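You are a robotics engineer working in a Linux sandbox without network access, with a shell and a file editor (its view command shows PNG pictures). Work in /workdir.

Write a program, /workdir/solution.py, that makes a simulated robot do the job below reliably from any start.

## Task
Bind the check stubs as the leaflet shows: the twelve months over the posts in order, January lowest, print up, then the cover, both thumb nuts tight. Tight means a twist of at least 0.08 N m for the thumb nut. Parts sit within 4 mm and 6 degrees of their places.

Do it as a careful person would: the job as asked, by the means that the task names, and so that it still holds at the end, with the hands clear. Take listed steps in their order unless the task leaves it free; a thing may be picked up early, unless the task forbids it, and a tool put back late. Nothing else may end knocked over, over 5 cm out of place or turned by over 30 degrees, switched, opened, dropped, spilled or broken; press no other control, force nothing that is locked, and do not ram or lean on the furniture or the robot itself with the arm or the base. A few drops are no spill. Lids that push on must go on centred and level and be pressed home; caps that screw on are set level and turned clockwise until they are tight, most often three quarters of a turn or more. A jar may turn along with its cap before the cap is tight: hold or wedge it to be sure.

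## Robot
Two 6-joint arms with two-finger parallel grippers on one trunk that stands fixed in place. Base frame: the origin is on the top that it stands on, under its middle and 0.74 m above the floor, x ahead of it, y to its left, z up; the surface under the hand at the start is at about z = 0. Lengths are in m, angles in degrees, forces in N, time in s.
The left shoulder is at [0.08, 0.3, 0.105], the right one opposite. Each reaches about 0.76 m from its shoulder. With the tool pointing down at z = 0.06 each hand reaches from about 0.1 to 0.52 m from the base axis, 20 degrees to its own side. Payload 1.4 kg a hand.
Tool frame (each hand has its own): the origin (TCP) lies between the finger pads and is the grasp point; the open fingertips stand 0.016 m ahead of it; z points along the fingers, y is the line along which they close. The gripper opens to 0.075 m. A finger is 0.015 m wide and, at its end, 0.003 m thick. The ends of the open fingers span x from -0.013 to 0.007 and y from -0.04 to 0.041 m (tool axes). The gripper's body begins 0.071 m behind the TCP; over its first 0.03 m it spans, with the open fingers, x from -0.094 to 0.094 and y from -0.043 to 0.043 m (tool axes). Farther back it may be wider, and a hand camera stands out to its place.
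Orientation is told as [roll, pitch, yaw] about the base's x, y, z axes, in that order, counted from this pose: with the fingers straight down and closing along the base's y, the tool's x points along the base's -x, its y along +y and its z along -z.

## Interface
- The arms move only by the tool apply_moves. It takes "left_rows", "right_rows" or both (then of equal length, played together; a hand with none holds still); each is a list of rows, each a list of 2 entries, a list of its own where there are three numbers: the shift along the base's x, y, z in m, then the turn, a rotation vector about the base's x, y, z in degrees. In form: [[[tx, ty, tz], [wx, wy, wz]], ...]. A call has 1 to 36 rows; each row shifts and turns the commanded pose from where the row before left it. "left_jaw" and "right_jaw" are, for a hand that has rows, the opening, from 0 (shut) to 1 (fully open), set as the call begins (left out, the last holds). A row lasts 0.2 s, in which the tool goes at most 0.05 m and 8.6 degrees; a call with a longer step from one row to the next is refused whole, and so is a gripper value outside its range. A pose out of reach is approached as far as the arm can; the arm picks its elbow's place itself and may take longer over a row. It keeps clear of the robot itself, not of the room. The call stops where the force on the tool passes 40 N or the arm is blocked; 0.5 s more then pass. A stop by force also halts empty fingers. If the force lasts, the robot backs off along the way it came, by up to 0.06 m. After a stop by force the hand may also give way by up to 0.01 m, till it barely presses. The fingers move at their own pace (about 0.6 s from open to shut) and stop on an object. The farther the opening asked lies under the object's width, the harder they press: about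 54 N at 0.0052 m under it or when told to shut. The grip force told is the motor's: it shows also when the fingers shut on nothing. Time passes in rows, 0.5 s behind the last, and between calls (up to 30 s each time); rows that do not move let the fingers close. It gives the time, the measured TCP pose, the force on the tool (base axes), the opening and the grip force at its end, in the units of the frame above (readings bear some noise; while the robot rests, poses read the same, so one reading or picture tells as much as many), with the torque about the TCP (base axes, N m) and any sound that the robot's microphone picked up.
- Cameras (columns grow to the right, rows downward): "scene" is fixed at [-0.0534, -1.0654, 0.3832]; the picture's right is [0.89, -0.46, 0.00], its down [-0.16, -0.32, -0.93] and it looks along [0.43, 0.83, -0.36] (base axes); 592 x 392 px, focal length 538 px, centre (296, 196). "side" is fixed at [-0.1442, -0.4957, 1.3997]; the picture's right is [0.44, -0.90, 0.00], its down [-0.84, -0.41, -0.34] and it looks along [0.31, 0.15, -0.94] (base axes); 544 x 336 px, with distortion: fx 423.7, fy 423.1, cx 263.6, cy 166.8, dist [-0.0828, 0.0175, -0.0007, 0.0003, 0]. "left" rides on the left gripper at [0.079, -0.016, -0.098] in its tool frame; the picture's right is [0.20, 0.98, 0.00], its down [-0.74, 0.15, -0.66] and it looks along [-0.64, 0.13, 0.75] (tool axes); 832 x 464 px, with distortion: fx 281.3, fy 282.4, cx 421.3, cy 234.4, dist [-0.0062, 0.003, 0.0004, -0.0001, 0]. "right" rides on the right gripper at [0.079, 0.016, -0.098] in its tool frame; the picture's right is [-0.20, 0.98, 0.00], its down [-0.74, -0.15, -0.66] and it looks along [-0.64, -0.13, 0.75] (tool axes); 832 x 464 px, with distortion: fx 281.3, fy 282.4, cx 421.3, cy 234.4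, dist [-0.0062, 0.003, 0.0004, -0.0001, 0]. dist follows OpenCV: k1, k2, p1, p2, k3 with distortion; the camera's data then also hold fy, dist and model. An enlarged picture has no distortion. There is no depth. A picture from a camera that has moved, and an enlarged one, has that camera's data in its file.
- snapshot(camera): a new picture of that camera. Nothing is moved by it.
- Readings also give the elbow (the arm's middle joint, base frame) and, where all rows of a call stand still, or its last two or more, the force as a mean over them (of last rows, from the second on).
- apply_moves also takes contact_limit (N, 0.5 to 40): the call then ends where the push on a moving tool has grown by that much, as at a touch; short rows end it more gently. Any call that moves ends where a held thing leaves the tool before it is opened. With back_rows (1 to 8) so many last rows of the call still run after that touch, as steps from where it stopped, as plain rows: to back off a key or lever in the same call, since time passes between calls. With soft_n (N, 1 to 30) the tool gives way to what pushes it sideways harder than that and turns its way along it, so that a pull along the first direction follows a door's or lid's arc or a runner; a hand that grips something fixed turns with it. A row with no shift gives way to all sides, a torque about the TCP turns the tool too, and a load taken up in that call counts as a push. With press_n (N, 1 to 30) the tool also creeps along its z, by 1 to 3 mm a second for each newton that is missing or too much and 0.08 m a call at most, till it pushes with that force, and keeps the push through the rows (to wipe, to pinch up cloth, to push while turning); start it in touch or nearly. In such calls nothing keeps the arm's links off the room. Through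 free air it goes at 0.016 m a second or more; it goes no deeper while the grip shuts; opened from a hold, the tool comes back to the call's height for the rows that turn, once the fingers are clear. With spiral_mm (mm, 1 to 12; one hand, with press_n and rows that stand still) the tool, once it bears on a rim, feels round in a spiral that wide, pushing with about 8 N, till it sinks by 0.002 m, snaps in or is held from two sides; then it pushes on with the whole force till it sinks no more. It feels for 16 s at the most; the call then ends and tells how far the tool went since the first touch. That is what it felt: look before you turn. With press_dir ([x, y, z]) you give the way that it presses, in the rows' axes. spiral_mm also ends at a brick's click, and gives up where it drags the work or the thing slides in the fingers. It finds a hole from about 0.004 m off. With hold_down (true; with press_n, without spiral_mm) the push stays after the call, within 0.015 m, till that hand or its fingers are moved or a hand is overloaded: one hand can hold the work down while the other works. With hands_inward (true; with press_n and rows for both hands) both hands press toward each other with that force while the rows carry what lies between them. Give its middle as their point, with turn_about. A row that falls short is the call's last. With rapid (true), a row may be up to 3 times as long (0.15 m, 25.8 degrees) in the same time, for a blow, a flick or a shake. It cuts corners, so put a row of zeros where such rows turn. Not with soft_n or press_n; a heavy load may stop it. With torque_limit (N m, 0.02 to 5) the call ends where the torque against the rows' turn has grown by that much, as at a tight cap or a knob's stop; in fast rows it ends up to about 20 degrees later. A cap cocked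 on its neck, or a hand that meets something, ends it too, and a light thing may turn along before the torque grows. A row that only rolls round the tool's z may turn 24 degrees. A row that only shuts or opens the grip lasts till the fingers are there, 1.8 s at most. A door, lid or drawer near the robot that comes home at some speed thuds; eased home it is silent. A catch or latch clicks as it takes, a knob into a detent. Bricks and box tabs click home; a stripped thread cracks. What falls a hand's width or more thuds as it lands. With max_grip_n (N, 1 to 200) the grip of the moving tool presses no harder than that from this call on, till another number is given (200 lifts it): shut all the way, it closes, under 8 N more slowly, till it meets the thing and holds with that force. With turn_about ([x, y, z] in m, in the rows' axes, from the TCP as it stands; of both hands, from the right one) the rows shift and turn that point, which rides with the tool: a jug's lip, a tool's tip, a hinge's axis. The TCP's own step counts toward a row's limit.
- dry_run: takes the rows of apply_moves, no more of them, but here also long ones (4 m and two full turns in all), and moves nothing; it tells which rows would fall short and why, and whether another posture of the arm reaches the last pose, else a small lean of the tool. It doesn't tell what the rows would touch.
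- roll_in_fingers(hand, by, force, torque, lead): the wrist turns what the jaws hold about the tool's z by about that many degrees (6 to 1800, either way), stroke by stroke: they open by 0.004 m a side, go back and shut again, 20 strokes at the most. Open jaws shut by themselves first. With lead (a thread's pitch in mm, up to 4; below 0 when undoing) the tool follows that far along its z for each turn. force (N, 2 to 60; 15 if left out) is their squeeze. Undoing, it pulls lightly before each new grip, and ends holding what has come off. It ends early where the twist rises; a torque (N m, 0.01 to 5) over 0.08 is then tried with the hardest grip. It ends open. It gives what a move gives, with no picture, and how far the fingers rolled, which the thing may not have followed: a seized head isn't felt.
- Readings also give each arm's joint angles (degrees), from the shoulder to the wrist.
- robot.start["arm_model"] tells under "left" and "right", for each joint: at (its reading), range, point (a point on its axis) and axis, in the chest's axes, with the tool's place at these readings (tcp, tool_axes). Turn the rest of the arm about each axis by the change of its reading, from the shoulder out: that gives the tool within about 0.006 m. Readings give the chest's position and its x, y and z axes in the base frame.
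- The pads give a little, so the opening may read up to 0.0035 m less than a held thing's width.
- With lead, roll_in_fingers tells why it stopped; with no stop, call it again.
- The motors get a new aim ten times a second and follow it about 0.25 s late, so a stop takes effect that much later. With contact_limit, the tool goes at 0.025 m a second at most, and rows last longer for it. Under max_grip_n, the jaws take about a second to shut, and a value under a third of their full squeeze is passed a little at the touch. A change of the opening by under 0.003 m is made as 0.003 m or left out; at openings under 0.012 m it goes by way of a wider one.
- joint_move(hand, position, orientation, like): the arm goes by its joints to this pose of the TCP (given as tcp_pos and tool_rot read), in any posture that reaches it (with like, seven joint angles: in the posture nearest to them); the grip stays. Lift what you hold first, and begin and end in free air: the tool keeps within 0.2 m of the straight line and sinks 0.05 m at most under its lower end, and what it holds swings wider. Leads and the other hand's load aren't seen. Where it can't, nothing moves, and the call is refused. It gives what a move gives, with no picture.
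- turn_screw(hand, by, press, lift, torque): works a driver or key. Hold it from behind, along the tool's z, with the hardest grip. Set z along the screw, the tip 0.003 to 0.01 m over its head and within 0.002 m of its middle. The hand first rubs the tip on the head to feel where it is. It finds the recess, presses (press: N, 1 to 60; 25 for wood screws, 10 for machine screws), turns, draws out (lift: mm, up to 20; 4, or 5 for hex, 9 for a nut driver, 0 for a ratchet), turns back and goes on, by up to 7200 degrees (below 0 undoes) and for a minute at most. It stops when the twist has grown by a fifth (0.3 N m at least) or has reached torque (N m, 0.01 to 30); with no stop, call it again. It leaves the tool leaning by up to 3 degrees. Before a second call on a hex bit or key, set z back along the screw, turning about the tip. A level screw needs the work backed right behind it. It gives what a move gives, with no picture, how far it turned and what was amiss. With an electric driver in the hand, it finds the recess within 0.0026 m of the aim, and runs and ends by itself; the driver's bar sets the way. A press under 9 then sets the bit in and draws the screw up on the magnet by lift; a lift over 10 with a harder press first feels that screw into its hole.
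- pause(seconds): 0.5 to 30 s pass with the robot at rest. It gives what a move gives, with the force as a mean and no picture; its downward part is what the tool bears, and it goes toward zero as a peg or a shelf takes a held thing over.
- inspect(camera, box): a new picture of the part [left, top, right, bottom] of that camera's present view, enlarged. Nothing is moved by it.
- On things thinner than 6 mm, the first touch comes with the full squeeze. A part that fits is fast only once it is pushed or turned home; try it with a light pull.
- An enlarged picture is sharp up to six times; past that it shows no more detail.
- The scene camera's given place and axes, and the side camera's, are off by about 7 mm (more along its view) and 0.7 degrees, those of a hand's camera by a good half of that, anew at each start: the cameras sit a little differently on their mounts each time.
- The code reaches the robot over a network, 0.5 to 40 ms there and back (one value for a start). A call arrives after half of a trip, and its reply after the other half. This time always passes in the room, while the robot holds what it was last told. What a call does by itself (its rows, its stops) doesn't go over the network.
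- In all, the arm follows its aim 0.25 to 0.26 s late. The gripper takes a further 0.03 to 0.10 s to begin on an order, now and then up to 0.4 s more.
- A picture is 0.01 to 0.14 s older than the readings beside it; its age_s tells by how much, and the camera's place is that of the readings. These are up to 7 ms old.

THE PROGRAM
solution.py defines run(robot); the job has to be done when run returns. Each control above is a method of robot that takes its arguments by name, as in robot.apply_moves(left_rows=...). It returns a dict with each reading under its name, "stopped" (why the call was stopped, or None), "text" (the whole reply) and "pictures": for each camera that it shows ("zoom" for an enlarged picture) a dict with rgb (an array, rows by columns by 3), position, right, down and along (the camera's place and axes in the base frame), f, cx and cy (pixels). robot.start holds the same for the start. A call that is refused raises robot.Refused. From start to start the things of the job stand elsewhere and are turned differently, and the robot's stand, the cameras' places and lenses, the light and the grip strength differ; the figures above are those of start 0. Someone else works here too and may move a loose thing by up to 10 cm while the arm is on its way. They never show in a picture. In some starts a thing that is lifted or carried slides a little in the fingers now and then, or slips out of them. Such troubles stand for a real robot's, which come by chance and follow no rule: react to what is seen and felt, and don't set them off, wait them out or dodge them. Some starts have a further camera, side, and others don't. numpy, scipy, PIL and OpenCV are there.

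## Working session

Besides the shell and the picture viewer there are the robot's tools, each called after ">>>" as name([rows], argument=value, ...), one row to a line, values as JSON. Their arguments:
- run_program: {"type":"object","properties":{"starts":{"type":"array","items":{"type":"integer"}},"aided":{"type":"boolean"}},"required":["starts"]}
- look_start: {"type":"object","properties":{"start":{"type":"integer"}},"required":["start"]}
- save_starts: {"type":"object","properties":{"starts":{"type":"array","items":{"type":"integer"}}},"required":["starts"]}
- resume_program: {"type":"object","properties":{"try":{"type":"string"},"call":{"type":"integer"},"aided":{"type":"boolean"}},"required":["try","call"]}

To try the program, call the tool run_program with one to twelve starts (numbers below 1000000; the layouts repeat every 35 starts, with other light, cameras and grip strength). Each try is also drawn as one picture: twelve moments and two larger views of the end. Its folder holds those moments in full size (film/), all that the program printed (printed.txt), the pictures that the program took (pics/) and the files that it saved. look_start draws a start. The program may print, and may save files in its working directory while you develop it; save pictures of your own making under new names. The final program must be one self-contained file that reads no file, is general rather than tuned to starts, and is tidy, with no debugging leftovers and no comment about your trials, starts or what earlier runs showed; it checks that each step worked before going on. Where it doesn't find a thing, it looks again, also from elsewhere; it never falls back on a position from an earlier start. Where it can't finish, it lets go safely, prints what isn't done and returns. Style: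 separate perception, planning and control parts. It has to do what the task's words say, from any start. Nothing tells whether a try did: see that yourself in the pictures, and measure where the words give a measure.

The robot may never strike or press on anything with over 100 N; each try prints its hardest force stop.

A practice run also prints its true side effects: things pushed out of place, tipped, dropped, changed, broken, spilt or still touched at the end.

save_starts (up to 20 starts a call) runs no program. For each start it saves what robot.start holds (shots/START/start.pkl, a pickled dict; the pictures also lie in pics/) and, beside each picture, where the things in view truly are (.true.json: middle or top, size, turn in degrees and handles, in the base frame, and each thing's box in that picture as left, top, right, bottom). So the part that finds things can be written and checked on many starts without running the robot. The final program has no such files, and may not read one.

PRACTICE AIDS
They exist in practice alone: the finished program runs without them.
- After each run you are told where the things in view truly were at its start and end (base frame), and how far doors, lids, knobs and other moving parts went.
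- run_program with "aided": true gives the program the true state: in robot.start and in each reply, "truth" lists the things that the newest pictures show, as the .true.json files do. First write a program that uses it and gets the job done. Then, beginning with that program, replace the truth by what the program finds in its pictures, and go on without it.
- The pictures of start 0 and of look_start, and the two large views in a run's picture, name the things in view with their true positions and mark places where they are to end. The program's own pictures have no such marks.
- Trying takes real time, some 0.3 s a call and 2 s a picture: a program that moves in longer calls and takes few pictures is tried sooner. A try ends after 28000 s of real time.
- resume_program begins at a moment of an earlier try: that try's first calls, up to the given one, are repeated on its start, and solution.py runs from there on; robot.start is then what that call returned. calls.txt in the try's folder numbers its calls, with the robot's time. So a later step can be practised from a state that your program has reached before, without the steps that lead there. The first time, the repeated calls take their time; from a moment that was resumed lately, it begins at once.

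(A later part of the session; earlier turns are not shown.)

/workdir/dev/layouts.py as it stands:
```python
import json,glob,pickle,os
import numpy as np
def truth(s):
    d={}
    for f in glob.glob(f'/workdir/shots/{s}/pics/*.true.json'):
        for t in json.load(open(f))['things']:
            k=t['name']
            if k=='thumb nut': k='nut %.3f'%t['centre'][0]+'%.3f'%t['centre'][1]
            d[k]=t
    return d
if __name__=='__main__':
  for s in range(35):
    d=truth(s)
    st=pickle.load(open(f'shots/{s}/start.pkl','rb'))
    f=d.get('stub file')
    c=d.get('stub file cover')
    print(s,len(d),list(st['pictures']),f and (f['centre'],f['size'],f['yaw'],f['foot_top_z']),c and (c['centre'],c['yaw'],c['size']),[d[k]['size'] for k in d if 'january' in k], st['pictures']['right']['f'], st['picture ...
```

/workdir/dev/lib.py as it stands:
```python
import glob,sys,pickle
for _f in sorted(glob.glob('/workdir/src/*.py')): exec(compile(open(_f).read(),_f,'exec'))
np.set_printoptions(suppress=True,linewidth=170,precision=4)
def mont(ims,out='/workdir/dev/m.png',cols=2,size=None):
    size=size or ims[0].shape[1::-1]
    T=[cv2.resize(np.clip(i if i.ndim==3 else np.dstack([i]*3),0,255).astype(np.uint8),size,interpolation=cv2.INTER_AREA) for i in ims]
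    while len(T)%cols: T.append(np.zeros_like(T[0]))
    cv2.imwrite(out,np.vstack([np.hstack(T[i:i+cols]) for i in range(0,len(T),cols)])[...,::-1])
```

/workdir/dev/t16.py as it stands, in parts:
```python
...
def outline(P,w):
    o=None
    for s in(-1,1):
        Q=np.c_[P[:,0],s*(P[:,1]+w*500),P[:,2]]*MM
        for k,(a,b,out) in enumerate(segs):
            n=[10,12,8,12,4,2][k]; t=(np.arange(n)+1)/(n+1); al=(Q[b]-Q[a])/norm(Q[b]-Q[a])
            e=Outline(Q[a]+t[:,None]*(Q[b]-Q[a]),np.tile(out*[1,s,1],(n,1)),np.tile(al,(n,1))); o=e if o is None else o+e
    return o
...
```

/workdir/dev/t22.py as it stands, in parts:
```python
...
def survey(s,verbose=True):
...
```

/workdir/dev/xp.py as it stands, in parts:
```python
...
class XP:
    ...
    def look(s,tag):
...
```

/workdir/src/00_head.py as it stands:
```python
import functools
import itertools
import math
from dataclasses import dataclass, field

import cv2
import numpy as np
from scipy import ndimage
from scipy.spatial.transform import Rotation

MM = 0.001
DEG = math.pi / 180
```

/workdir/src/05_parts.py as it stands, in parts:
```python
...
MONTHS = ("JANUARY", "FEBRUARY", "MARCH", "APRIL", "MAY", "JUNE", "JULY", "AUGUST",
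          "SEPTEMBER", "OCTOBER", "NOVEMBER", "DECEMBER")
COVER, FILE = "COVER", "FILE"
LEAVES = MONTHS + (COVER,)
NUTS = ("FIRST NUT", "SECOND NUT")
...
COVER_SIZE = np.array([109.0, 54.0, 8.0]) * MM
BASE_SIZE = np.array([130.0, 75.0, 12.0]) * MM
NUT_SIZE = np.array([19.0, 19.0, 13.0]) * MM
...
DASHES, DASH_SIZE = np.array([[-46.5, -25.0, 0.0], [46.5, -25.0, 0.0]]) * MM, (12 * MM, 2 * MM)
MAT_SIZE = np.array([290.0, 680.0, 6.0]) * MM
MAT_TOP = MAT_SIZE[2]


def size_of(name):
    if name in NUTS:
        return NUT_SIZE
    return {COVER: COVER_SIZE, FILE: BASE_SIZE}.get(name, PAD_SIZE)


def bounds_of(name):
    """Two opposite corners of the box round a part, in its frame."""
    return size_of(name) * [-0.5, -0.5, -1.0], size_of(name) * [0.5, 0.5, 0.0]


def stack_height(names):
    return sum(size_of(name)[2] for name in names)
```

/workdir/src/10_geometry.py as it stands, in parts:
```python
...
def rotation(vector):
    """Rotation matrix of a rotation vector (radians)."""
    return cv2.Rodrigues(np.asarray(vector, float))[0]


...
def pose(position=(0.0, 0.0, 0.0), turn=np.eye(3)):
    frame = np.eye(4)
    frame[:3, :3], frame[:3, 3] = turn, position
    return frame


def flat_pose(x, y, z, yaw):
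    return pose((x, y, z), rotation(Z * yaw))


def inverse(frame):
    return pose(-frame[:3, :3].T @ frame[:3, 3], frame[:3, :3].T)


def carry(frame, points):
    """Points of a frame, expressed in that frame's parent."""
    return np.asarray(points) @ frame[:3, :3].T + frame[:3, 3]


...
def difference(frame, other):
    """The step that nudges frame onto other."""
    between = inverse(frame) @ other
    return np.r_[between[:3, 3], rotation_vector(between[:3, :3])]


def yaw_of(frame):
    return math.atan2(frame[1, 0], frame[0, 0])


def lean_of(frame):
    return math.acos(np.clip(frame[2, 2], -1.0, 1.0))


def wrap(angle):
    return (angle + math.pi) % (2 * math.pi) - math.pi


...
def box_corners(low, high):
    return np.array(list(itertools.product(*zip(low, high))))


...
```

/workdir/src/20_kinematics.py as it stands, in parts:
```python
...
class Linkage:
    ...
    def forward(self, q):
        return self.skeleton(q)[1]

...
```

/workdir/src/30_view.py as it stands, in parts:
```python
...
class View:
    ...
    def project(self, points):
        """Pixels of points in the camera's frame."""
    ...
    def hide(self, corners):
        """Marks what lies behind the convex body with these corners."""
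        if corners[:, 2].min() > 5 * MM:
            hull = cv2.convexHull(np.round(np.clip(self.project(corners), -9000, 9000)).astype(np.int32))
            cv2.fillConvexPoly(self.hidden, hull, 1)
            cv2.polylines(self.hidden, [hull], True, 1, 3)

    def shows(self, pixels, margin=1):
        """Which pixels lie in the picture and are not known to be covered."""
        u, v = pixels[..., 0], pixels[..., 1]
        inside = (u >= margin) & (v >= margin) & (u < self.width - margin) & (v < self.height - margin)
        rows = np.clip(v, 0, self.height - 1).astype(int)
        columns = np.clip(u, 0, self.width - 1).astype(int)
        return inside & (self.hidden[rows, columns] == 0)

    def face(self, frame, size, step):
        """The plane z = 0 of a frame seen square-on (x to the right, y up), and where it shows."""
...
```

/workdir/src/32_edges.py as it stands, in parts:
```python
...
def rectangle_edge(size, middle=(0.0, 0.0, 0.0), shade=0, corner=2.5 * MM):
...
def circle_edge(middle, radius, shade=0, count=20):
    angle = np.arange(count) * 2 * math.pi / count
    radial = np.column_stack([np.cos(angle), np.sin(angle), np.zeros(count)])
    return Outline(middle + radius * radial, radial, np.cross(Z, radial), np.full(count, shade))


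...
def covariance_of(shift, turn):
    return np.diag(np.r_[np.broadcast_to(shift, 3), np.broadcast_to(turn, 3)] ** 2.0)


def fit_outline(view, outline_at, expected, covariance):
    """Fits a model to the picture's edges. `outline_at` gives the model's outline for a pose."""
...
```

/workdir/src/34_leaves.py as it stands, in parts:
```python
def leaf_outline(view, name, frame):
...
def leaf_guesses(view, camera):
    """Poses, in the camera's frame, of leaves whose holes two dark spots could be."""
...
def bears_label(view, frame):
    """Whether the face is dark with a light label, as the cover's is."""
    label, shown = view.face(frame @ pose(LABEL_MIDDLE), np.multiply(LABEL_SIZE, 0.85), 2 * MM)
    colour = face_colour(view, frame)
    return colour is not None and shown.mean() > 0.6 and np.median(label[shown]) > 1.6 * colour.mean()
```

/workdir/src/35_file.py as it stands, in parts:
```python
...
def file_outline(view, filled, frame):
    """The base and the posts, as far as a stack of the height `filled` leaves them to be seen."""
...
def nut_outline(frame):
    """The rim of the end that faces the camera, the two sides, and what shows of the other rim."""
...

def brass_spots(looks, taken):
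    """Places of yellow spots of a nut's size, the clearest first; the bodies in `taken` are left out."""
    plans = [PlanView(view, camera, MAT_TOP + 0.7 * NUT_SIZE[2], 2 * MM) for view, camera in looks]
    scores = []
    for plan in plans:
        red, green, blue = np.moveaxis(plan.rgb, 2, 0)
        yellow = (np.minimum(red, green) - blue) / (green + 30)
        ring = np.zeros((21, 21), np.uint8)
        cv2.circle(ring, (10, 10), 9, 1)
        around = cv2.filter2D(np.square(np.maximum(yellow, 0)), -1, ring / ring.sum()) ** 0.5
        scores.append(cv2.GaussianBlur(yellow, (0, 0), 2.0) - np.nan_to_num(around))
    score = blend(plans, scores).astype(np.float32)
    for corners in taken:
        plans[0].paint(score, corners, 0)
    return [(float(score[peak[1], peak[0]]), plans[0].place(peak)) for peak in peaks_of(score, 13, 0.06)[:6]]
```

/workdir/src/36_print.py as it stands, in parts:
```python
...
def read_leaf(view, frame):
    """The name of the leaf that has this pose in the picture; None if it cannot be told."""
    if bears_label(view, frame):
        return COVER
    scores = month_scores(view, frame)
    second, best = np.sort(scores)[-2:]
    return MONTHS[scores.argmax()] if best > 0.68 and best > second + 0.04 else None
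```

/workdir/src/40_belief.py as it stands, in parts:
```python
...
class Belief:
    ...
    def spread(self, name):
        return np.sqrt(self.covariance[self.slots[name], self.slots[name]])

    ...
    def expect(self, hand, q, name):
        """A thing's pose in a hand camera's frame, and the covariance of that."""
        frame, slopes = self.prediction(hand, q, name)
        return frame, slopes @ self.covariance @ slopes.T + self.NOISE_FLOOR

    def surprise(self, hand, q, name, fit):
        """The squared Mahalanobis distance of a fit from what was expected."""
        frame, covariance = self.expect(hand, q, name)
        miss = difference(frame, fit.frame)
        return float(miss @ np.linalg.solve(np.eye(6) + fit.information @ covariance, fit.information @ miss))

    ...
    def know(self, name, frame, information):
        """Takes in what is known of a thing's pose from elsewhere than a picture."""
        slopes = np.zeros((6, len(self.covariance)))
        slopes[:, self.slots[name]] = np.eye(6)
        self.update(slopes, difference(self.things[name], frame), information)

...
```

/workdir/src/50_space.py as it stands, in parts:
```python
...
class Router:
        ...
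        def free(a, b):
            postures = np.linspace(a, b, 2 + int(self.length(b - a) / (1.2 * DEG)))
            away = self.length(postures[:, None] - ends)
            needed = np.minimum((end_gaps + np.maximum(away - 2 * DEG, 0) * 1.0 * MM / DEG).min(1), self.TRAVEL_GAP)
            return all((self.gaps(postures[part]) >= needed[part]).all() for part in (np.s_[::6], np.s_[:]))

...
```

View /workdir/dev/m.png

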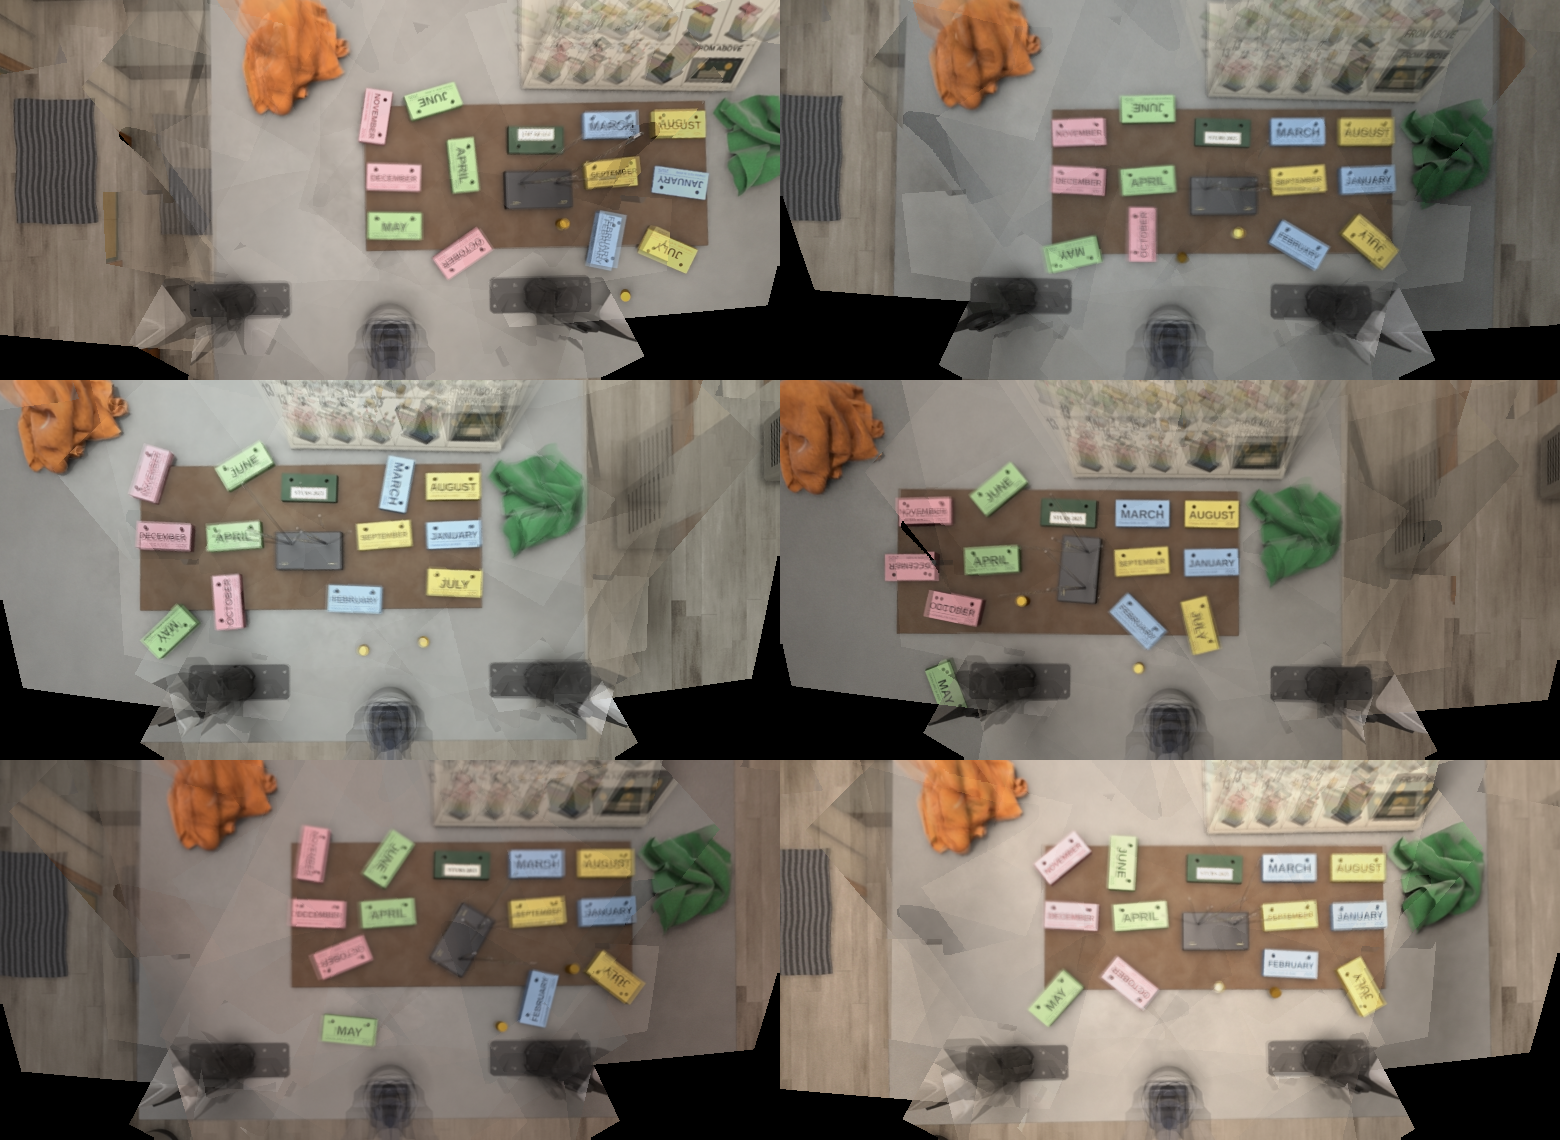

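```bash
cd /workdir; cat dev/xp.py dev/show.py; python3 - <<'E'
import sys; sys.path.insert(0,'dev')
from layouts import truth
import json
T=truth(3)
for k,t in T.items():
    if 'pad' not in k or 'jan' in k: print(k,json.dumps(t)[:600])
names=set()
for s in range(35): names|={k for k in truth(s) if 'nut' not in k}
print(names)
E
ls runs
```

```text
# helpers for physics experiments on start 48
import sys; sys.path.insert(0,'/workdir/dev')
from lib import *
import os
from layouts import truth as _tr
_c=os.getcwd(); os.chdir('/workdir'); TR=_tr(13); os.chdir(_c)
ST=pickle.load(open('/workdir/shots/13/start.pkl','rb'))
def grip(s,al,u=0,depth=.0085):
    R=turns(2,0 if s>0 else math.pi)@turns(1,al*DEG)@TOOL_DOWN
    low=(R@np.array([[.0056,0,.017],[-.0052,0,.016]]).T)[2].min()
    return pose([u-(R@[0,0,.012])[0],0,-depth-low],R)
class XP:
    def __init__(s,robot,state=None):
        s.r=robot; s.log=[]; m=s.m=ArmModel(ST,'right'); B=s.B=Belief({'right':m})
        m.errors,m.mount,B.things,B.slots,B.covariance=pickle.load(open(state or '/workdir/dev/belief48.pkl','rb'))
        if not state:
            for n in B.things:
                t=TR[n.lower()+' stub pad']; B.know(n,flat_pose(*t['centre'][:2],t['foot_top_z'][1],t['yaw']*DEG),np.linalg.inv(covariance_of([.0005,.0005,.0001],[.05*DEG,.05*DEG,.5*DEG])))
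        s.F=flat_pose(.32,-.095,.018,-90*DEG); s.held=None; s.name=None
        if robot: s.a=Arm(robot,'right',B)
    def say(s,tag,goal=None):
        r=s.a.reply; e='' if goal is None else 'err %s %s'%(((s.a.tool-goal)[:3,3]/MM).round(1),(rotation_vector(s.a.tool[:3,:3]@goal[:3,:3].T)/DEG).round(1))
        print(tag,r['clock'],(s.a.tool[:3,3]/MM).round(1),e,'F',r['right_wrist_force'],'w',r['right_width'],r['right_grasp_force'],r.get('stopped') or '',[l[:150] for l in r.get('text','').split('\n') if 'reach' in l or 'ound' in l or 'heard' in l] or '')
    def pic(s,tag,cam='right',box=None):
        r=s.r.snapshot(camera=cam) if box is None else s.r.inspect(camera=cam,box=[int(b) for b in box])
        p=list(r['pictures'].values())[0]; s.log.append(dict(tag=tag,cam=cam,pic=p,read={k:v for k,v in s.a.reply.items() if k not in('pictures','truth')},truth=r.get('truth'),box=box,camera=s.a.camera,held=s.held,q=s.a.q)); return p
    def zoom(s,tag,point,width,cam='right'):
        v=View(s.r.start['pictures'][cam]) if cam in s.r.start['pictures'] else View(ST['pictures'][cam]); C=s.a.camera if cam=='right' else v.told
        c=v.project(carry(inverse(C),point)); h=width*v.height/v.width; c=np.clip(c,[width/2,h/2],[v.width-width/2,v.height-h/2]); return s.pic(tag,cam,[c[0]-width/2,c[1]-h/2,c[0]+width/2,c[1]+h/2])
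    def look(s,tag):
        v=View(s.pic(tag)); hide_gripper(v,inverse(s.m.mount),s.a.opening); out=[]
        if s.held is not None:
            f=fit_leaf(v,s.name,s.held,covariance_of(2*MM,[1.5*DEG,4*DEG,1.5*DEG])); d=difference(s.held,f.frame); s.held=f.frame; T=s.m.mount@f.frame
            print('  held sup %.2f moved'%f.support,(d*[1e3,1e3,1e3,57,57,57]).round(1),'in tool',(T[:3,3]/MM).round(1),(Rotation.from_matrix(T[:3,:3]@TOOL_DOWN).as_euler('xyz',True)).round(1))
            v.hide(carry(f.frame,box_corners([-.053,-.027,-.011],[.053,.027,0])))
        for n in s.B.things:
            if n==s.name: continue
            fr,cov=s.B.expect('right',s.a.q,n)
            if fr[2,3]<.05 or not v.shows(v.project(fr[:3,3])): continue
            f=fit_leaf(v,n,fr,4*cov)
            if f.support>.75 and f.count>60 and s.B.surprise('right',s.a.q,n,f)<40: s.B.see('right',s.a.q,n,f); out.append(n[:3])
        print(' ',tag,'saw',*out); s.log[-1].update(camera=s.a.camera,held=s.held)
    def go(s,goal,tag='go',**k):
        q=s.m.joints(goal); assert s.m.linkage.margin(q)>0,(tag,q/DEG); s.a.follow([q],**k); s.say(tag,goal)
    def line(s,goal,tag='line',**k): s.a.line(goal,**k); s.say(tag,goal)
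    def settle(s,goal,tol=.8*MM,n=5):
        for i in range(n):
            if s.a.miss(goal)<tol: break
            s.line(goal,'  settle')
    def save(s):
        pickle.dump(s.log,open('log.pkl','wb')); pickle.dump((s.m.errors,s.m.mount,s.B.things,s.B.slots,s.B.covariance),open('state.pkl','wb'))
def up(T,z): return pose(Z*z)@T
if __name__=='__main__':
    x=XP(None); print((x.m.errors[:17]/DEG).round(2),x.m.errors[17:]/MM)
    for sd in(1,-1):
        for al in(-45,-30,-15,0,15,30):
            G=grip(sd,al); print(sd,al,[round(x.m.margin(x.F@pose((0,0,.147+h))@G)/DEG) for h in(.02,.005,-.07)],[n[:3] for n in MONTHS if min(x.m.margin(up(x.B.things[n]@G,h)) for h in(0,.03))>2*DEG])
from lib import *
# show.py RUN idx... : pictures with the held leaf's outline and the post tips drawn in
L=pickle.load(open('/workdir/runs/'+[r for r in sorted(__import__('os').listdir('/workdir/runs')) if r.startswith(sys.argv[1])][0]+'/log.pkl','rb'))
if len(sys.argv)==2: print([(i,l['tag']) for i,l in enumerate(L)]); sys.exit()
ims=[]; F=flat_pose(.32,-.095,.018,-90*DEG)
for i in sys.argv[2:]:
    l=L[int(i)]; v=View(l['pic']); im=np.clip((v.rgb/255)**.75*255,0,255).astype(np.uint8).copy()
    if l['cam']=='right':
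        if l['held'] is not None:
            for p in v.project(carry(l['held'],leaf_outline(v,'X',l['held']).points[::3])): cv2.circle(im,tuple(int(round(a)) for a in p),1,(255,0,0),-1)
        for p in v.project(carry(inverse(l['camera'])@F,np.vstack([HOLES+[0,0,.137],HOLES]))): cv2.circle(im,tuple(int(round(a)) for a in p),2,(0,255,255),-1)
    cv2.putText(im,l['tag'],(5,20),0,.7,(255,255,0),2); ims.append(im)
mont(ims,size=(760,424))
stub file {"name": "stub file", "centre": [0.269, -0.097, 0.081], "size": [0.13, 0.075, 0.149], "yaw": -89.0, "tilt": 0, "foot_top_z": [0.006, 0.155]}
january stub pad {"name": "january stub pad", "centre": [0.306, -0.379, 0.011], "size": [0.105, 0.052, 0.01], "yaw": -87.0, "tilt": 0, "foot_top_z": [0.006, 0.016]}
stub file cover {"name": "stub file cover", "centre": [0.394, -0.094, 0.01], "size": [0.109, 0.054, 0.008], "yaw": -91.0, "tilt": 0, "foot_top_z": [0.006, 0.014]}
nut 0.197-0.128 {"name": "thumb nut", "centre": [0.197, -0.128, 0.013], "size": [0.019, 0.019, 0.013], "yaw": -76.0, "tilt": 0, "foot_top_z": [0.006, 0.019]}
nut 0.145-0.019 {"name": "thumb nut", "centre": [0.145, -0.019, 0.01], "size": [0.019, 0.019, 0.013], "yaw": -29.0, "tilt": 27, "foot_top_z": [-0.002, 0.021]}
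{'january stub pad', 'june stub pad', 'april stub pad', 'august stub pad', 'july stub pad', 'stub file', 'october stub pad', 'stub file cover', 'december stub pad', 'february stub pad', 'september stub pad', 'november stub pad', 'may stub pad', 'march stub pad'}
002_start1
004_start13
005_start13
006_start48
007_start13
008_start48
009_start48
010_start0
010_start12
010_start15
010_start21
010_start3
010_start5
```

View /workdir/start0/pics/000_scene.png

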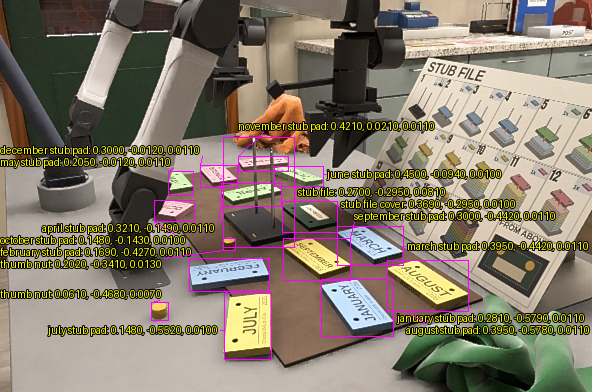

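```bash
cd /workdir; python3 - <<'E'
import re
def sub(f,a,b):
    s=open(f).read(); assert a in s,(f,a); open(f,'w').write(s.replace(a,b))
sub('src/00_head.py','import functools\n','import copy\nimport functools\n')
sub('src/05_parts.py','MAT_SIZE = np.array([290.0, 680.0, 6.0]) * MM\nMAT_TOP = MAT_SIZE[2]\n','''MAT_SIZE = np.array([287.0, 680.0, 6.0]) * MM
MAT_TOP = MAT_SIZE[2]
LEAFLET_WIDTH, LEAFLET_HEIGHT, LEAFLET_LEAN = 0.42, 0.32, 28 * DEG
CLOTH_HEIGHT = 80 * MM
''')
sub('src/05_parts.py','def stack_height(names):','''def corners_of(name, frame):
    return carry(frame, box_corners(*bounds_of(name)))


def stack_height(names):''')
sub('src/30_view.py','''    def shows(self, pixels, margin=1):''','''    def without(self, corners):
        """A copy in which what lies behind that body is marked too."""
        view = copy.copy(self)
        view.hidden = self.hidden.copy()
        view.hide(corners)
        return view

    def shows(self, pixels, margin=1):''')
s=open('src/35_file.py').read(); open('src/35_file.py','w').write(s[:s.index('\n\ndef brass_spots')])
E
cat > src/33_plan_view.py <<'E'
class PlanView:
    """A picture laid out on a level plane over the work area, as seen from straight above."""
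    SIZE = np.array([0.76, 1.56])

    def __init__(self, view, camera, height, step=1 * MM):
        self.frame, self.step = pose((0.28, 0.0, height)), step
        self.rgb, self.shown = view.face(inverse(camera) @ self.frame, self.SIZE, step)
        rows, columns = np.ogrid[:self.shown.shape[0], :self.shown.shape[1]]
        column, row = self.pixel(camera[:3, 3])
        self.shown &= np.hypot(columns - column, rows - row) * step < 2.2 * (camera[2, 3] - height)

    def place(self, pixels):
        flat = ((np.asarray(pixels, float) + 0.5) * self.step - self.SIZE / 2) * [1, -1]
        return np.concatenate([flat, np.zeros(flat.shape[:-1] + (1,))], -1) + self.frame[:3, 3]

    def pixel(self, points):
        flat = (np.asarray(points) - self.frame[:3, 3])[..., :2] * [1, -1]
        return (flat + self.SIZE / 2) / self.step - 0.5

    def edge_field(self):
        """Edges as complex numbers: strength times twice the direction across them."""
        light = cv2.GaussianBlur(np.log(self.rgb + 25), (0, 0), 0.7)
        rise = cv2.Sobel(light, cv2.CV_32F, 1, 0) / 8 - 1j * cv2.Sobel(light, cv2.CV_32F, 0, 1) / 8
        doubled = (rise * rise).sum(2)
        steep = np.sqrt(np.abs(doubled)) + 1e-9
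        return doubled / steep / (steep + 0.04)


class Mosaic:
    """Several pictures, each given with its camera's pose, laid over each other at one height."""
    STEP, BORDER = 2 * MM, 200

    def __init__(self, pictures, height):
        self.plans = [PlanView(view, camera, height, self.STEP) for view, camera in pictures]
        self.place, self.pixel = self.plans[0].place, self.plans[0].pixel

    def blend(self, field_of):
        """The mean of a field over the pictures that show each place."""
        weights = [cv2.erode(plan.shown.astype(np.uint8), np.ones((5, 5))) for plan in self.plans]
        total = sum(field_of(plan) * weight for plan, weight in zip(self.plans, weights))
        return total / (sum(weights) + np.float32(0.3))

    def free_of(self, bodies, rim=0.0):
        """A mask of the places that these bodies, each given by its corners, leave free."""
        covered = np.zeros(self.plans[0].shown.shape, np.uint8)
        for corners in bodies:
            cv2.fillConvexPoly(covered, cv2.convexHull(np.round(self.pixel(corners)).astype(np.int32)), 1)
        return cv2.dilate(covered, np.ones((1 + 2 * round(rim / self.STEP),) * 2)) == 0

    def match(self, outline, yaws):
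        """For each place, how well the outline lies on the pictures' edges, and with which yaw."""
        edges = self.blend(PlanView.edge_field)
        parts = [np.pad(cv2.GaussianBlur(part.astype(np.float32), (0, 0), 1.0), self.BORDER)
                 for part in (edges.real, edges.imag)]
        rows, columns = edges.shape
        best, best_yaw = np.zeros(edges.shape, np.float32), np.zeros(edges.shape)
        for yaw in yaws:
            turn, score = rotation(Z * yaw), np.zeros(edges.shape, np.float32)
            for point, outward in zip(outline.points @ turn.T / self.STEP, outline.outward @ turn.T):
                top, left = self.BORDER - round(point[1]), self.BORDER + round(point[0])
                across = complex(*outward[:2]) ** 2
                for part, weight in zip(parts, (across.real, across.imag)):
                    score += weight * part[top:top + rows, left:left + columns]
            best_yaw[score > best], best = yaw, np.maximum(score, best)
        return best / len(outline.points), best_yaw

    def search(self, outline, yaws):
        """The level poses where the outline lies best on the pictures' edges, the best first."""
        score, yaw = self.match(outline, yaws)
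        return [flat_pose(*self.place(peak), yaw[peak[1], peak[0]]) for peak in peaks_of(score, 15, 0.0)[:4]]


def peaks_of(values, apart, least):
    """Columns and rows of the local peaks, the highest first."""
    found = np.argwhere((values == cv2.dilate(values, np.ones((apart, apart)))) & (values > least))
    return found[np.argsort(-values[tuple(found.T)])][:, ::-1]
E
cat > src/37_table.py <<'E'
def find_mat(pictures):
    """The pose of the mat's top."""
    found = Mosaic(pictures, MAT_TOP).search(rectangle_edge(MAT_SIZE)[::8], np.arange(-12, 12.1, 0.5) * DEG)
    return found[0] if found else None


def find_leaflet(pictures, mat, taken):
    """The middle of the leaflet's foot (x away from the robot): the stretch of close print behind the mat."""
    mosaic = Mosaic(pictures, 0.0)
    busy = mosaic.blend(lambda plan: np.abs(plan.edge_field())) * mosaic.free_of(taken, 8 * MM)
    behind, beside = MAT_SIZE[0] / 2 + np.arange(0.01, 0.13, mosaic.STEP), np.arange(-0.7, 0.7, mosaic.STEP)
    grid = np.stack(np.broadcast_arrays(behind[:, None], beside, 0.0), -1)
    strip = cv2.remap(busy.astype(np.float32), mosaic.pixel(carry(mat, grid)).astype(np.float32), None, cv2.INTER_LINEAR)
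    half = round(LEAFLET_WIDTH / 2 / mosaic.STEP)
    middle = ndimage.uniform_filter1d(np.minimum(strip[15:45].mean(0), 0.3), 2 * half).argmax()
    depthwise = strip[:, max(middle - half, 0):middle + half].mean(1)
    foot = np.argmax(depthwise > (depthwise.min() + depthwise.max()) / 2)
    return mat @ pose((behind[foot], beside[middle], -MAT_TOP))


def find_cloths(pictures, taken):
    """Pose and footprint of each large, strongly coloured thing beside the mat."""
    mosaic = Mosaic(pictures, 10 * MM)
    coloured = mosaic.blend(lambda plan: np.ptp(plan.rgb, axis=2) > 0.4 * plan.rgb.max(2) + 4) > 0.6
    mask = cv2.morphologyEx((coloured & mosaic.free_of(taken, 6 * MM)).astype(np.uint8), cv2.MORPH_OPEN, np.ones((9, 9)))
    cloths = []
    for contour in cv2.findContours(mask, cv2.RETR_EXTERNAL, cv2.CHAIN_APPROX_SIMPLE)[0]:
        if cv2.contourArea(contour) * mosaic.STEP ** 2 > 0.009:
            middle, size, angle = cv2.minAreaRect(contour)
            cloths.append((flat_pose(*mosaic.place(middle)[:2], 0.0, -angle * DEG), np.multiply(size, mosaic.STEP)))
    return cloths


def yellowness(rgb):
    return (rgb[..., :2].min(-1) - rgb[..., 2]) / (rgb[..., 1] + 30)


def nut_spots(pictures, taken):
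    """Places of round, yellowish spots of a nut's size, the clearest first."""
    mosaic = Mosaic(pictures, MAT_TOP + 0.7 * NUT_SIZE[2])
    ring = cv2.circle(np.zeros((21, 21), np.uint8), (10, 10), 9, 1).astype(np.float32)

    def brass(plan):
        yellow = np.maximum(yellowness(plan.rgb), 0)
        return cv2.GaussianBlur(yellow, (0, 0), 2.0) - np.sqrt(np.abs(cv2.filter2D(yellow ** 2, -1, ring / ring.sum())))

    score = mosaic.blend(brass) + mosaic.match(circle_edge(np.zeros(3), NUT_SIZE[0] / 2, count=16), [0.0])[0]
    score = (score * mosaic.free_of(taken)).astype(np.float32)
    return [(float(score[p[1], p[0]]), mosaic.place(p)) for p in peaks_of(score, 13, 0.12)[:6]]
E
cat > src/42_scene.py <<'E'
@dataclass
class Look:
    """A hand camera's picture with the posture of its arm."""
    hand: str
    q: np.ndarray
    view: View


@dataclass
class Held:
    """A part in the fingers, with its pose in that hand's camera's frame."""
    name: str
    frame: np.ndarray


class Scene:
    """What is known of the table: the parts' poses, the stack, the surroundings."""
    LYING = np.r_[0.05, 0.05, 3 * MM, 3 * DEG, 3 * DEG, 20 * DEG]
    ANYHOW = np.r_[0.05, 0.05, 20 * MM, 20 * DEG, 20 * DEG, 20 * DEG]
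    STANDING = np.r_[3 * MM, 3 * MM, 0.3 * MM, 0.1 * DEG, 0.1 * DEG, 1.5 * DEG]
    GUESSED = covariance_of(np.array([2.0, 2.0, 5.0]) * MM, np.array([5.0, 4.0, 2.0]) * DEG)
    LEVEL = np.diag([0.0, 0.0, (0.3 * MM) ** -2, (0.15 * DEG) ** -2, (0.15 * DEG) ** -2, 0.0])

    def __init__(self, belief):
        self.belief = belief
        self.things = belief.things
        self.stack = []
        self.held = None
        self.mat = self.leaflet = None
        self.cloths = []

    def camera(self, look):
        model = self.belief.models[look.hand]
        return model.forward(look.q) @ model.mount

    def pictures(self, looks):
        return [(look.view, self.camera(look)) for look in looks]

    def loose_leaves(self):
        return [name for name in LEAVES if name in self.things and name not in self.stack]

    def footprints(self):
        return [corners_of(name, frame) for name, frame in self.things.items()]

    def seat(self, name):
        """Where the next leaf is to lie."""
        return self.things[FILE] @ pose(Z * stack_height(self.stack + [name]))

    def stack_corners(self):
        return carry(self.things[FILE], box_corners(COVER_SIZE * [-0.5, -0.5, 0], COVER_SIZE * [0.5, 0.5, 0]
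                                                    + Z * stack_height(self.stack)))

    def ground_under(self, name, frame):
        """The height of the mat or the table where a part would lie flat on it; None across the mat's edge."""
        beyond = (np.abs(carry(inverse(self.mat), frame[:3, 3])[:2]) - MAT_SIZE[:2] / 2).max()
        if beyond < -12 * MM:
            return MAT_TOP
        corners = carry(inverse(self.mat), corners_of(name, frame))[:, :2]
        clear = (corners.min(0) > MAT_SIZE[:2] / 2 + 6 * MM) | (corners.max(0) < -MAT_SIZE[:2] / 2 - 6 * MM)
        return 0.0 if clear.any() else None

    def level(self, name):
        """Takes it as known that a part lies flat, where its place and the pictures agree with that."""
        frame, ground = self.things[name], self.ground_under(name, self.things[name])
        if ground is not None:
            flat = flat_pose(*frame[:2, 3], ground + size_of(name)[2], yaw_of(frame))
            allowed = 3 * self.belief.spread(name)[2:5] + [1.5 * MM, 1 * DEG, 1 * DEG]
            if (np.abs(difference(frame, flat)[2:5]) < allowed).all():
                self.belief.know(name, flat, self.LEVEL)

    def fit(self, view, name, frame, covariance):
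        def outline_at(guess):
            if name == FILE:
                return file_outline(view, stack_height(self.stack), guess)
            return nut_outline(guess) if name in NUTS else leaf_outline(view, name, guess)

        return fit_outline(view, outline_at, frame, covariance)

    def take(self, look, name, fit):
        """Takes in a fit; a thing that is new, or not where it was, begins afresh."""
        fresh = name not in self.things or self.belief.surprise(look.hand, look.q, name, fit) > 60
        frame = self.camera(look) @ fit.frame
        if fresh and self.mat is None:
            self.belief.place(name, flat_pose(*frame[:2, 3], MAT_TOP + 9 * MM, yaw_of(frame)), self.LYING)
        elif fresh:
            self.belief.place(name, frame, self.ANYHOW)
        self.belief.see(look.hand, look.q, name, fit)
        if fresh and self.mat is not None:
            self.level(name)

    def discover(self, look):
        """Finds loose leaves by their holes and their print; tells which."""
        found, not_loose = {}, (*self.stack, self.held and self.held.name)
        for guess in leaf_guesses(look.view, self.camera(look)):
            fit = self.fit(look.view, COVER if bears_label(look.view, guess) else MONTHS[0], guess, self.GUESSED)
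            name = read_leaf(look.view, fit.frame) if fit.support > 0.8 and fit.count > 90 else None
            if name and name not in not_loose and fit.count > found.get(name, Fit(guess)).count:
                found[name] = fit
        for name in sorted(found, key=lambda name: name not in self.things):
            self.take(look, name, found[name])
        return set(found)

    def follow(self, look, name):
        """Looks for a thing where it is expected; tells whether it is there."""
        frame, covariance = self.belief.expect(look.hand, look.q, name)
        fit = self.fit(look.view, name, frame, 4 * covariance)
        support, count = (0.8, 50) if name in self.loose_leaves() else (0.65, 20)
        there = fit.support > support and fit.count > count and self.belief.surprise(look.hand, look.q, name, fit) < 30
        if there:
            self.belief.see(look.hand, look.q, name, fit)
        return there

    def observe(self, look, known=()):
        """Follows all the things that a picture shows, but for those just taken from it; tells which it saw."""
        beside = Look(look.hand, look.q, look.view.without(self.stack_corners())) if self.stack else look
        seen = {name for name in self.loose_leaves() if name in known or self.follow(beside, name)}
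        return seen | {name for name in (*self.stack[-1:], FILE) if name in self.things and self.follow(look, name)}

    def find_file(self, looks):
        """Finds the file by the shape of its base, and which way it faces by its posts."""
        pictures, height = self.pictures(looks), MAT_TOP + BASE_SIZE[2]
        bases = Mosaic(pictures, height).search(rectangle_edge(BASE_SIZE)[::4], np.arange(0, 180, 3) * DEG)
        most, best = 0, None
        for base, about in itertools.product(bases, (0.0, math.pi)):
            frame = base @ flat_pose(0, 0, 0, about)
            fits = [(self.fit(view, FILE, inverse(camera) @ frame, covariance_of(3 * MM, 1.2 * DEG)), camera)
                    for view, camera in pictures]
            fits = [(fit.count * (fit.support - 0.6), camera @ fit.frame) for fit, camera in fits if fit.support > 0.7]
            if sum(worth for worth, _ in fits) > max(most, 25):
                most, best = sum(worth for worth, _ in fits), max(fits, key=lambda fit: fit[0])[1]
        if best is not None:
            self.belief.place(FILE, flat_pose(*best[:2, 3], height, yaw_of(best)), self.STANDING)
        return best is not None

    def find_surroundings(self, looks):
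        """Finds the mat, which gives the level, then the leaflet and the cloths."""
        self.mat = find_mat(self.pictures(looks))
        if self.mat is None:
            return False
        for name in sorted(self.things, key=lambda name: lean_of(self.things[name])):
            self.level(name)
        pictures = self.pictures(looks)
        self.mat = find_mat(pictures)
        taken = self.footprints() + [carry(self.mat, box_corners(-MAT_SIZE / 2, MAT_SIZE / 2))]
        self.leaflet, self.cloths = find_leaflet(pictures, self.mat, taken), find_cloths(pictures, taken)
        return True
E
cat > dev/t23.py <<'E'
from t22 import *
ims=[]
for s in(0,3,5,15,21,12):
    t=time.time(); S,looks=survey(s,False); T=truth(s); S.find_surroundings(looks); t1=time.time(); ok=S.find_file(looks); print(s,'missing',set(LEAVES)-set(S.things),'%.1fs %.1fs'%(t1-t,time.time()-t1),ok)
    key=lambda n: n.lower()+' stub pad' if n!=COVER else 'stub file cover'
    E=np.array([np.r_[(f[:3,3]-T[k]['centre']-[0,0,size_of(n)[2]/2])/MM,wrap(yaw_of(f)-T[k]['yaw']*DEG)/DEG,lean_of(f)/DEG-T[k]['tilt']] for n,f in S.things.items() if n!=FILE for k in[key(n)]]); print('   ',E.mean(0).round(1),E.std(0).round(1),np.abs(E).max(0).round(1))
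    F=S.things[FILE]; print('    file',((F[:2,3]-T['stub file']['centre'][:2])/MM).round(1),round(wrap(yaw_of(F)-T['stub file']['yaw']*DEG)/DEG,1),'mat',S.mat[:2,3].round(3),round(yaw_of(S.mat)/DEG,1),'leaflet',(inverse(S.mat)@S.leaflet)[:2,3].round(3))
    lk=S.pictures(looks); sp=nut_spots(lk,S.footprints()); print('    nuts',[(round(a,2),p[:2].round(3)) for a,p in sp[:5]],[t['centre'][:2] for k,t in T.items() if 'nut' in k])
    M=Mosaic(lk,.006); im=np.dstack([M.blend(lambda p:p.rgb[...,k]) for k in range(3)]).astype(np.uint8).copy()
    def rect(fr,sz,c): cv2.polylines(im,[np.round(M.pixel(carry(fr,np.array([[-1,-1,0],[1,-1,0],[1,1,0],[-1,1,0]])*[sz[0]/2,sz[1]/2,0]))).astype(np.int32)],True,c,1)
    rect(S.mat,MAT_SIZE,(255,0,0)); rect(S.leaflet@pose((.05,0,0)),(.1,LEAFLET_WIDTH),(0,0,255)); rect(F,BASE_SIZE,(0,255,255))
    for f,sz in S.cloths: rect(f,sz,(255,0,255))
    for a,p in sp: cv2.circle(im,tuple(int(v) for v in M.pixel(p)),8,(255,255,255),1)
    ims.append(np.rot90(im))
mont(ims)
E
cd dev; python3 t23.py
```

```text
0 missing set() 7.7s 1.9s True
    [12.2  3.6  0.   1.2 -0.1] [4.5 2.3 0.3 0.2 0.5] [19.2  7.4  0.9  1.7  1.7]
    file [12.1  9. ] 1.5 mat [ 0.311 -0.293] 1.0 leaflet [ 0.165 -0.232]
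    nuts [(0.89, array([ 0.215, -0.343])), (0.87, array([ 0.075, -0.471])), (0.58, array([ 0.529, -0.677])), (0.36, array([0.471, 0.173])), (0.33, array([0.441, 0.255]))] [[0.202, -0.341], [0.061, -0.468]]
3 missing set() 8.3s 2.1s True
    [-0.1 -9.  -0.1 -1.1  0.1] [5.  2.1 0.4 0.4 0.1] [ 6.9 11.9  1.3  1.8  0.4]
    file [  0.  -11.5] -1.2 mat [ 0.299 -0.105] 0.0 leaflet [ 0.16 -0.24]
    nuts [(0.87, array([ 0.195, -0.135])), (0.63, array([ 0.147, -0.023])), (0.38, array([0.479, 0.355])), (0.31, array([0.429, 0.223])), (0.31, array([ 0.365, -0.523]))] [[0.197, -0.128], [0.145, -0.019]]
5 missing set() 8.3s 2.1s True
    [-1.6  2.6 -0.3 -0.1 -0.1] [0.8 2.1 1.1 0.2 0.6] [3.5 8.9 3.9 0.8 2.1]
    file [ -1.7 -11.9] -0.3 mat [0.347 0.155] 0.0 leaflet [ 0.168 -0.216]
    nuts [(0.65, array([ 0.137, -0.067])), (0.59, array([0.123, 0.053])), (0.42, array([0.521, 0.619])), (0.39, array([0.489, 0.701])), (0.31, array([0.607, 0.023]))] [[0.124, 0.051], [0.139, -0.068]]
15 missing set() 8.1s 2.2s True
    [ 0.6 -2.5 -0.  -0.7  0.1] [2.4 1.6 0.2 0.3 0.1] [4.2 4.7 0.5 1.1 0.4]
    file [ 2.8 -3. ] -1.0 mat [0.299 0.205] -0.5 leaflet [ 0.165 -0.268]
    nuts [(0.68, array([0.091, 0.063])), (0.59, array([0.223, 0.289])), (0.54, array([0.473, 0.665])), (0.38, array([0.445, 0.749])), (0.37, array([0.637, 0.627]))] [[0.22, 0.289], [0.091, 0.062]]
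21 missing set() 8.1s 2.0s False
    [5.1 0.3 0.  0.3 0.1] [1.5 1.1 0.2 0.1 0. ] [7.2 2.1 0.3 0.5 0.1]Traceback (most recent call last):
  File "/workdir/dev/t23.py", line 7, in <module>
    F=S.things[FILE]; print('    file',((F[:2,3]-T['stub file']['centre'][:2])/MM).round(1),round(wrap(yaw_of(F)-T['stub file']['yaw']*DEG)/DEG,1),'mat',S.mat[:2,3].round(3),round(yaw_of(S.mat)/DEG,1),'leaflet',(inverse(S.mat)@S.leaflet)[:2,3].round(3))
      ~~~~~~~~^^^^^^
KeyError: 'FILE'
```

```bash
cd /workdir/dev; cat > t24.py <<'E'
from t22 import *
ims=[]
def draw(view,outline,frame,im,c):
    for p in view.project(carry(frame,outline.points)): cv2.circle(im,(int(round(p[0]*3+1)),int(round(p[1]*3+1))),1,c,-1)
for s in(5,21):
    S,looks=survey(s,False); T=truth(s); S.find_surroundings(looks); pictures=S.pictures(looks)
    bases=Mosaic(pictures,.018).search(rectangle_edge(BASE_SIZE)[::4],np.arange(0,180,3)*DEG); print(s,T['stub file']['centre'],T['stub file']['yaw'],[(b[:2,3].round(3),round(yaw_of(b)/DEG)) for b in bases])
    for about in(0,math.pi):
        frame=bases[0]@flat_pose(0,0,0,about); fits=[S.fit(v,FILE,inverse(c)@frame,covariance_of(3*MM,1.2*DEG)) for v,c in pictures]
        print(about,[(f.count,round(f.support,2)) for f in fits])
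        if abs(wrap(yaw_of(frame)-T['stub file']['yaw']*DEG))<1:
            for k in np.argsort([-f.count for f in fits])[:3]:
                v,c=pictures[k]; im=cv2.resize((np.clip(v.rgb/255,0,1)**.6*255).astype(np.uint8),None,fx=3,fy=3,interpolation=cv2.INTER_CUBIC); f=fits[k].frame; draw(v,file_outline(v,0,f),f,im,(255,0,0))
                p=v.project(carry(f,np.array([0,0,.04])))*3; x,y=int(np.clip(p[0]-260,0,im.shape[1]-520)),int(np.clip(p[1]-260,0,im.shape[0]-520)); ims.append(im[y:y+520,x:x+520])
mont(ims,cols=3)
E
python3 t24.py
```

```text
5 [0.32, 0.155, 0.081] -90.0 [(array([0.317, 0.157]), 90), (array([ 0.449, -0.119]), 90), (array([ 0.241, -0.119]), 87), (array([0.447, 0.149]), 90)]
0 [(0, 0.0), (140, 0.45), (81, 0.43), (8, 1.0), (0, 0.0), (0, 0.0), (215, 0.52), (82, 0.79), (162, 0.45), (109, 0.48)]
3.141592653589793 [(0, 0.0), (270, 0.8), (112, 0.81), (8, 0.73), (0, 0.0), (0, 0.0), (349, 0.88), (130, 0.97), (323, 0.89), (204, 0.92)]
21 [0.297, -0.143, 0.081] 149.0 [(array([ 0.457, -0.301]), 90), (array([ 0.457, -0.279]), 93), (array([ 0.459, -0.411]), 93), (array([ 0.453, -0.135]), 90)]
0 [(0, 0.0), (23, 0.61), (0, 0.0), (165, 0.44), (191, 0.43), (104, 0.48), (132, 0.4), (81, 0.54), (0, 0.0), (0, 0.0)]
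3.141592653589793 [(0, 0.0), (26, 0.58), (0, 0.0), (153, 0.43), (205, 0.46), (98, 0.36), (161, 0.46), (77, 0.54), (0, 0.0), (0, 0.0)]
```

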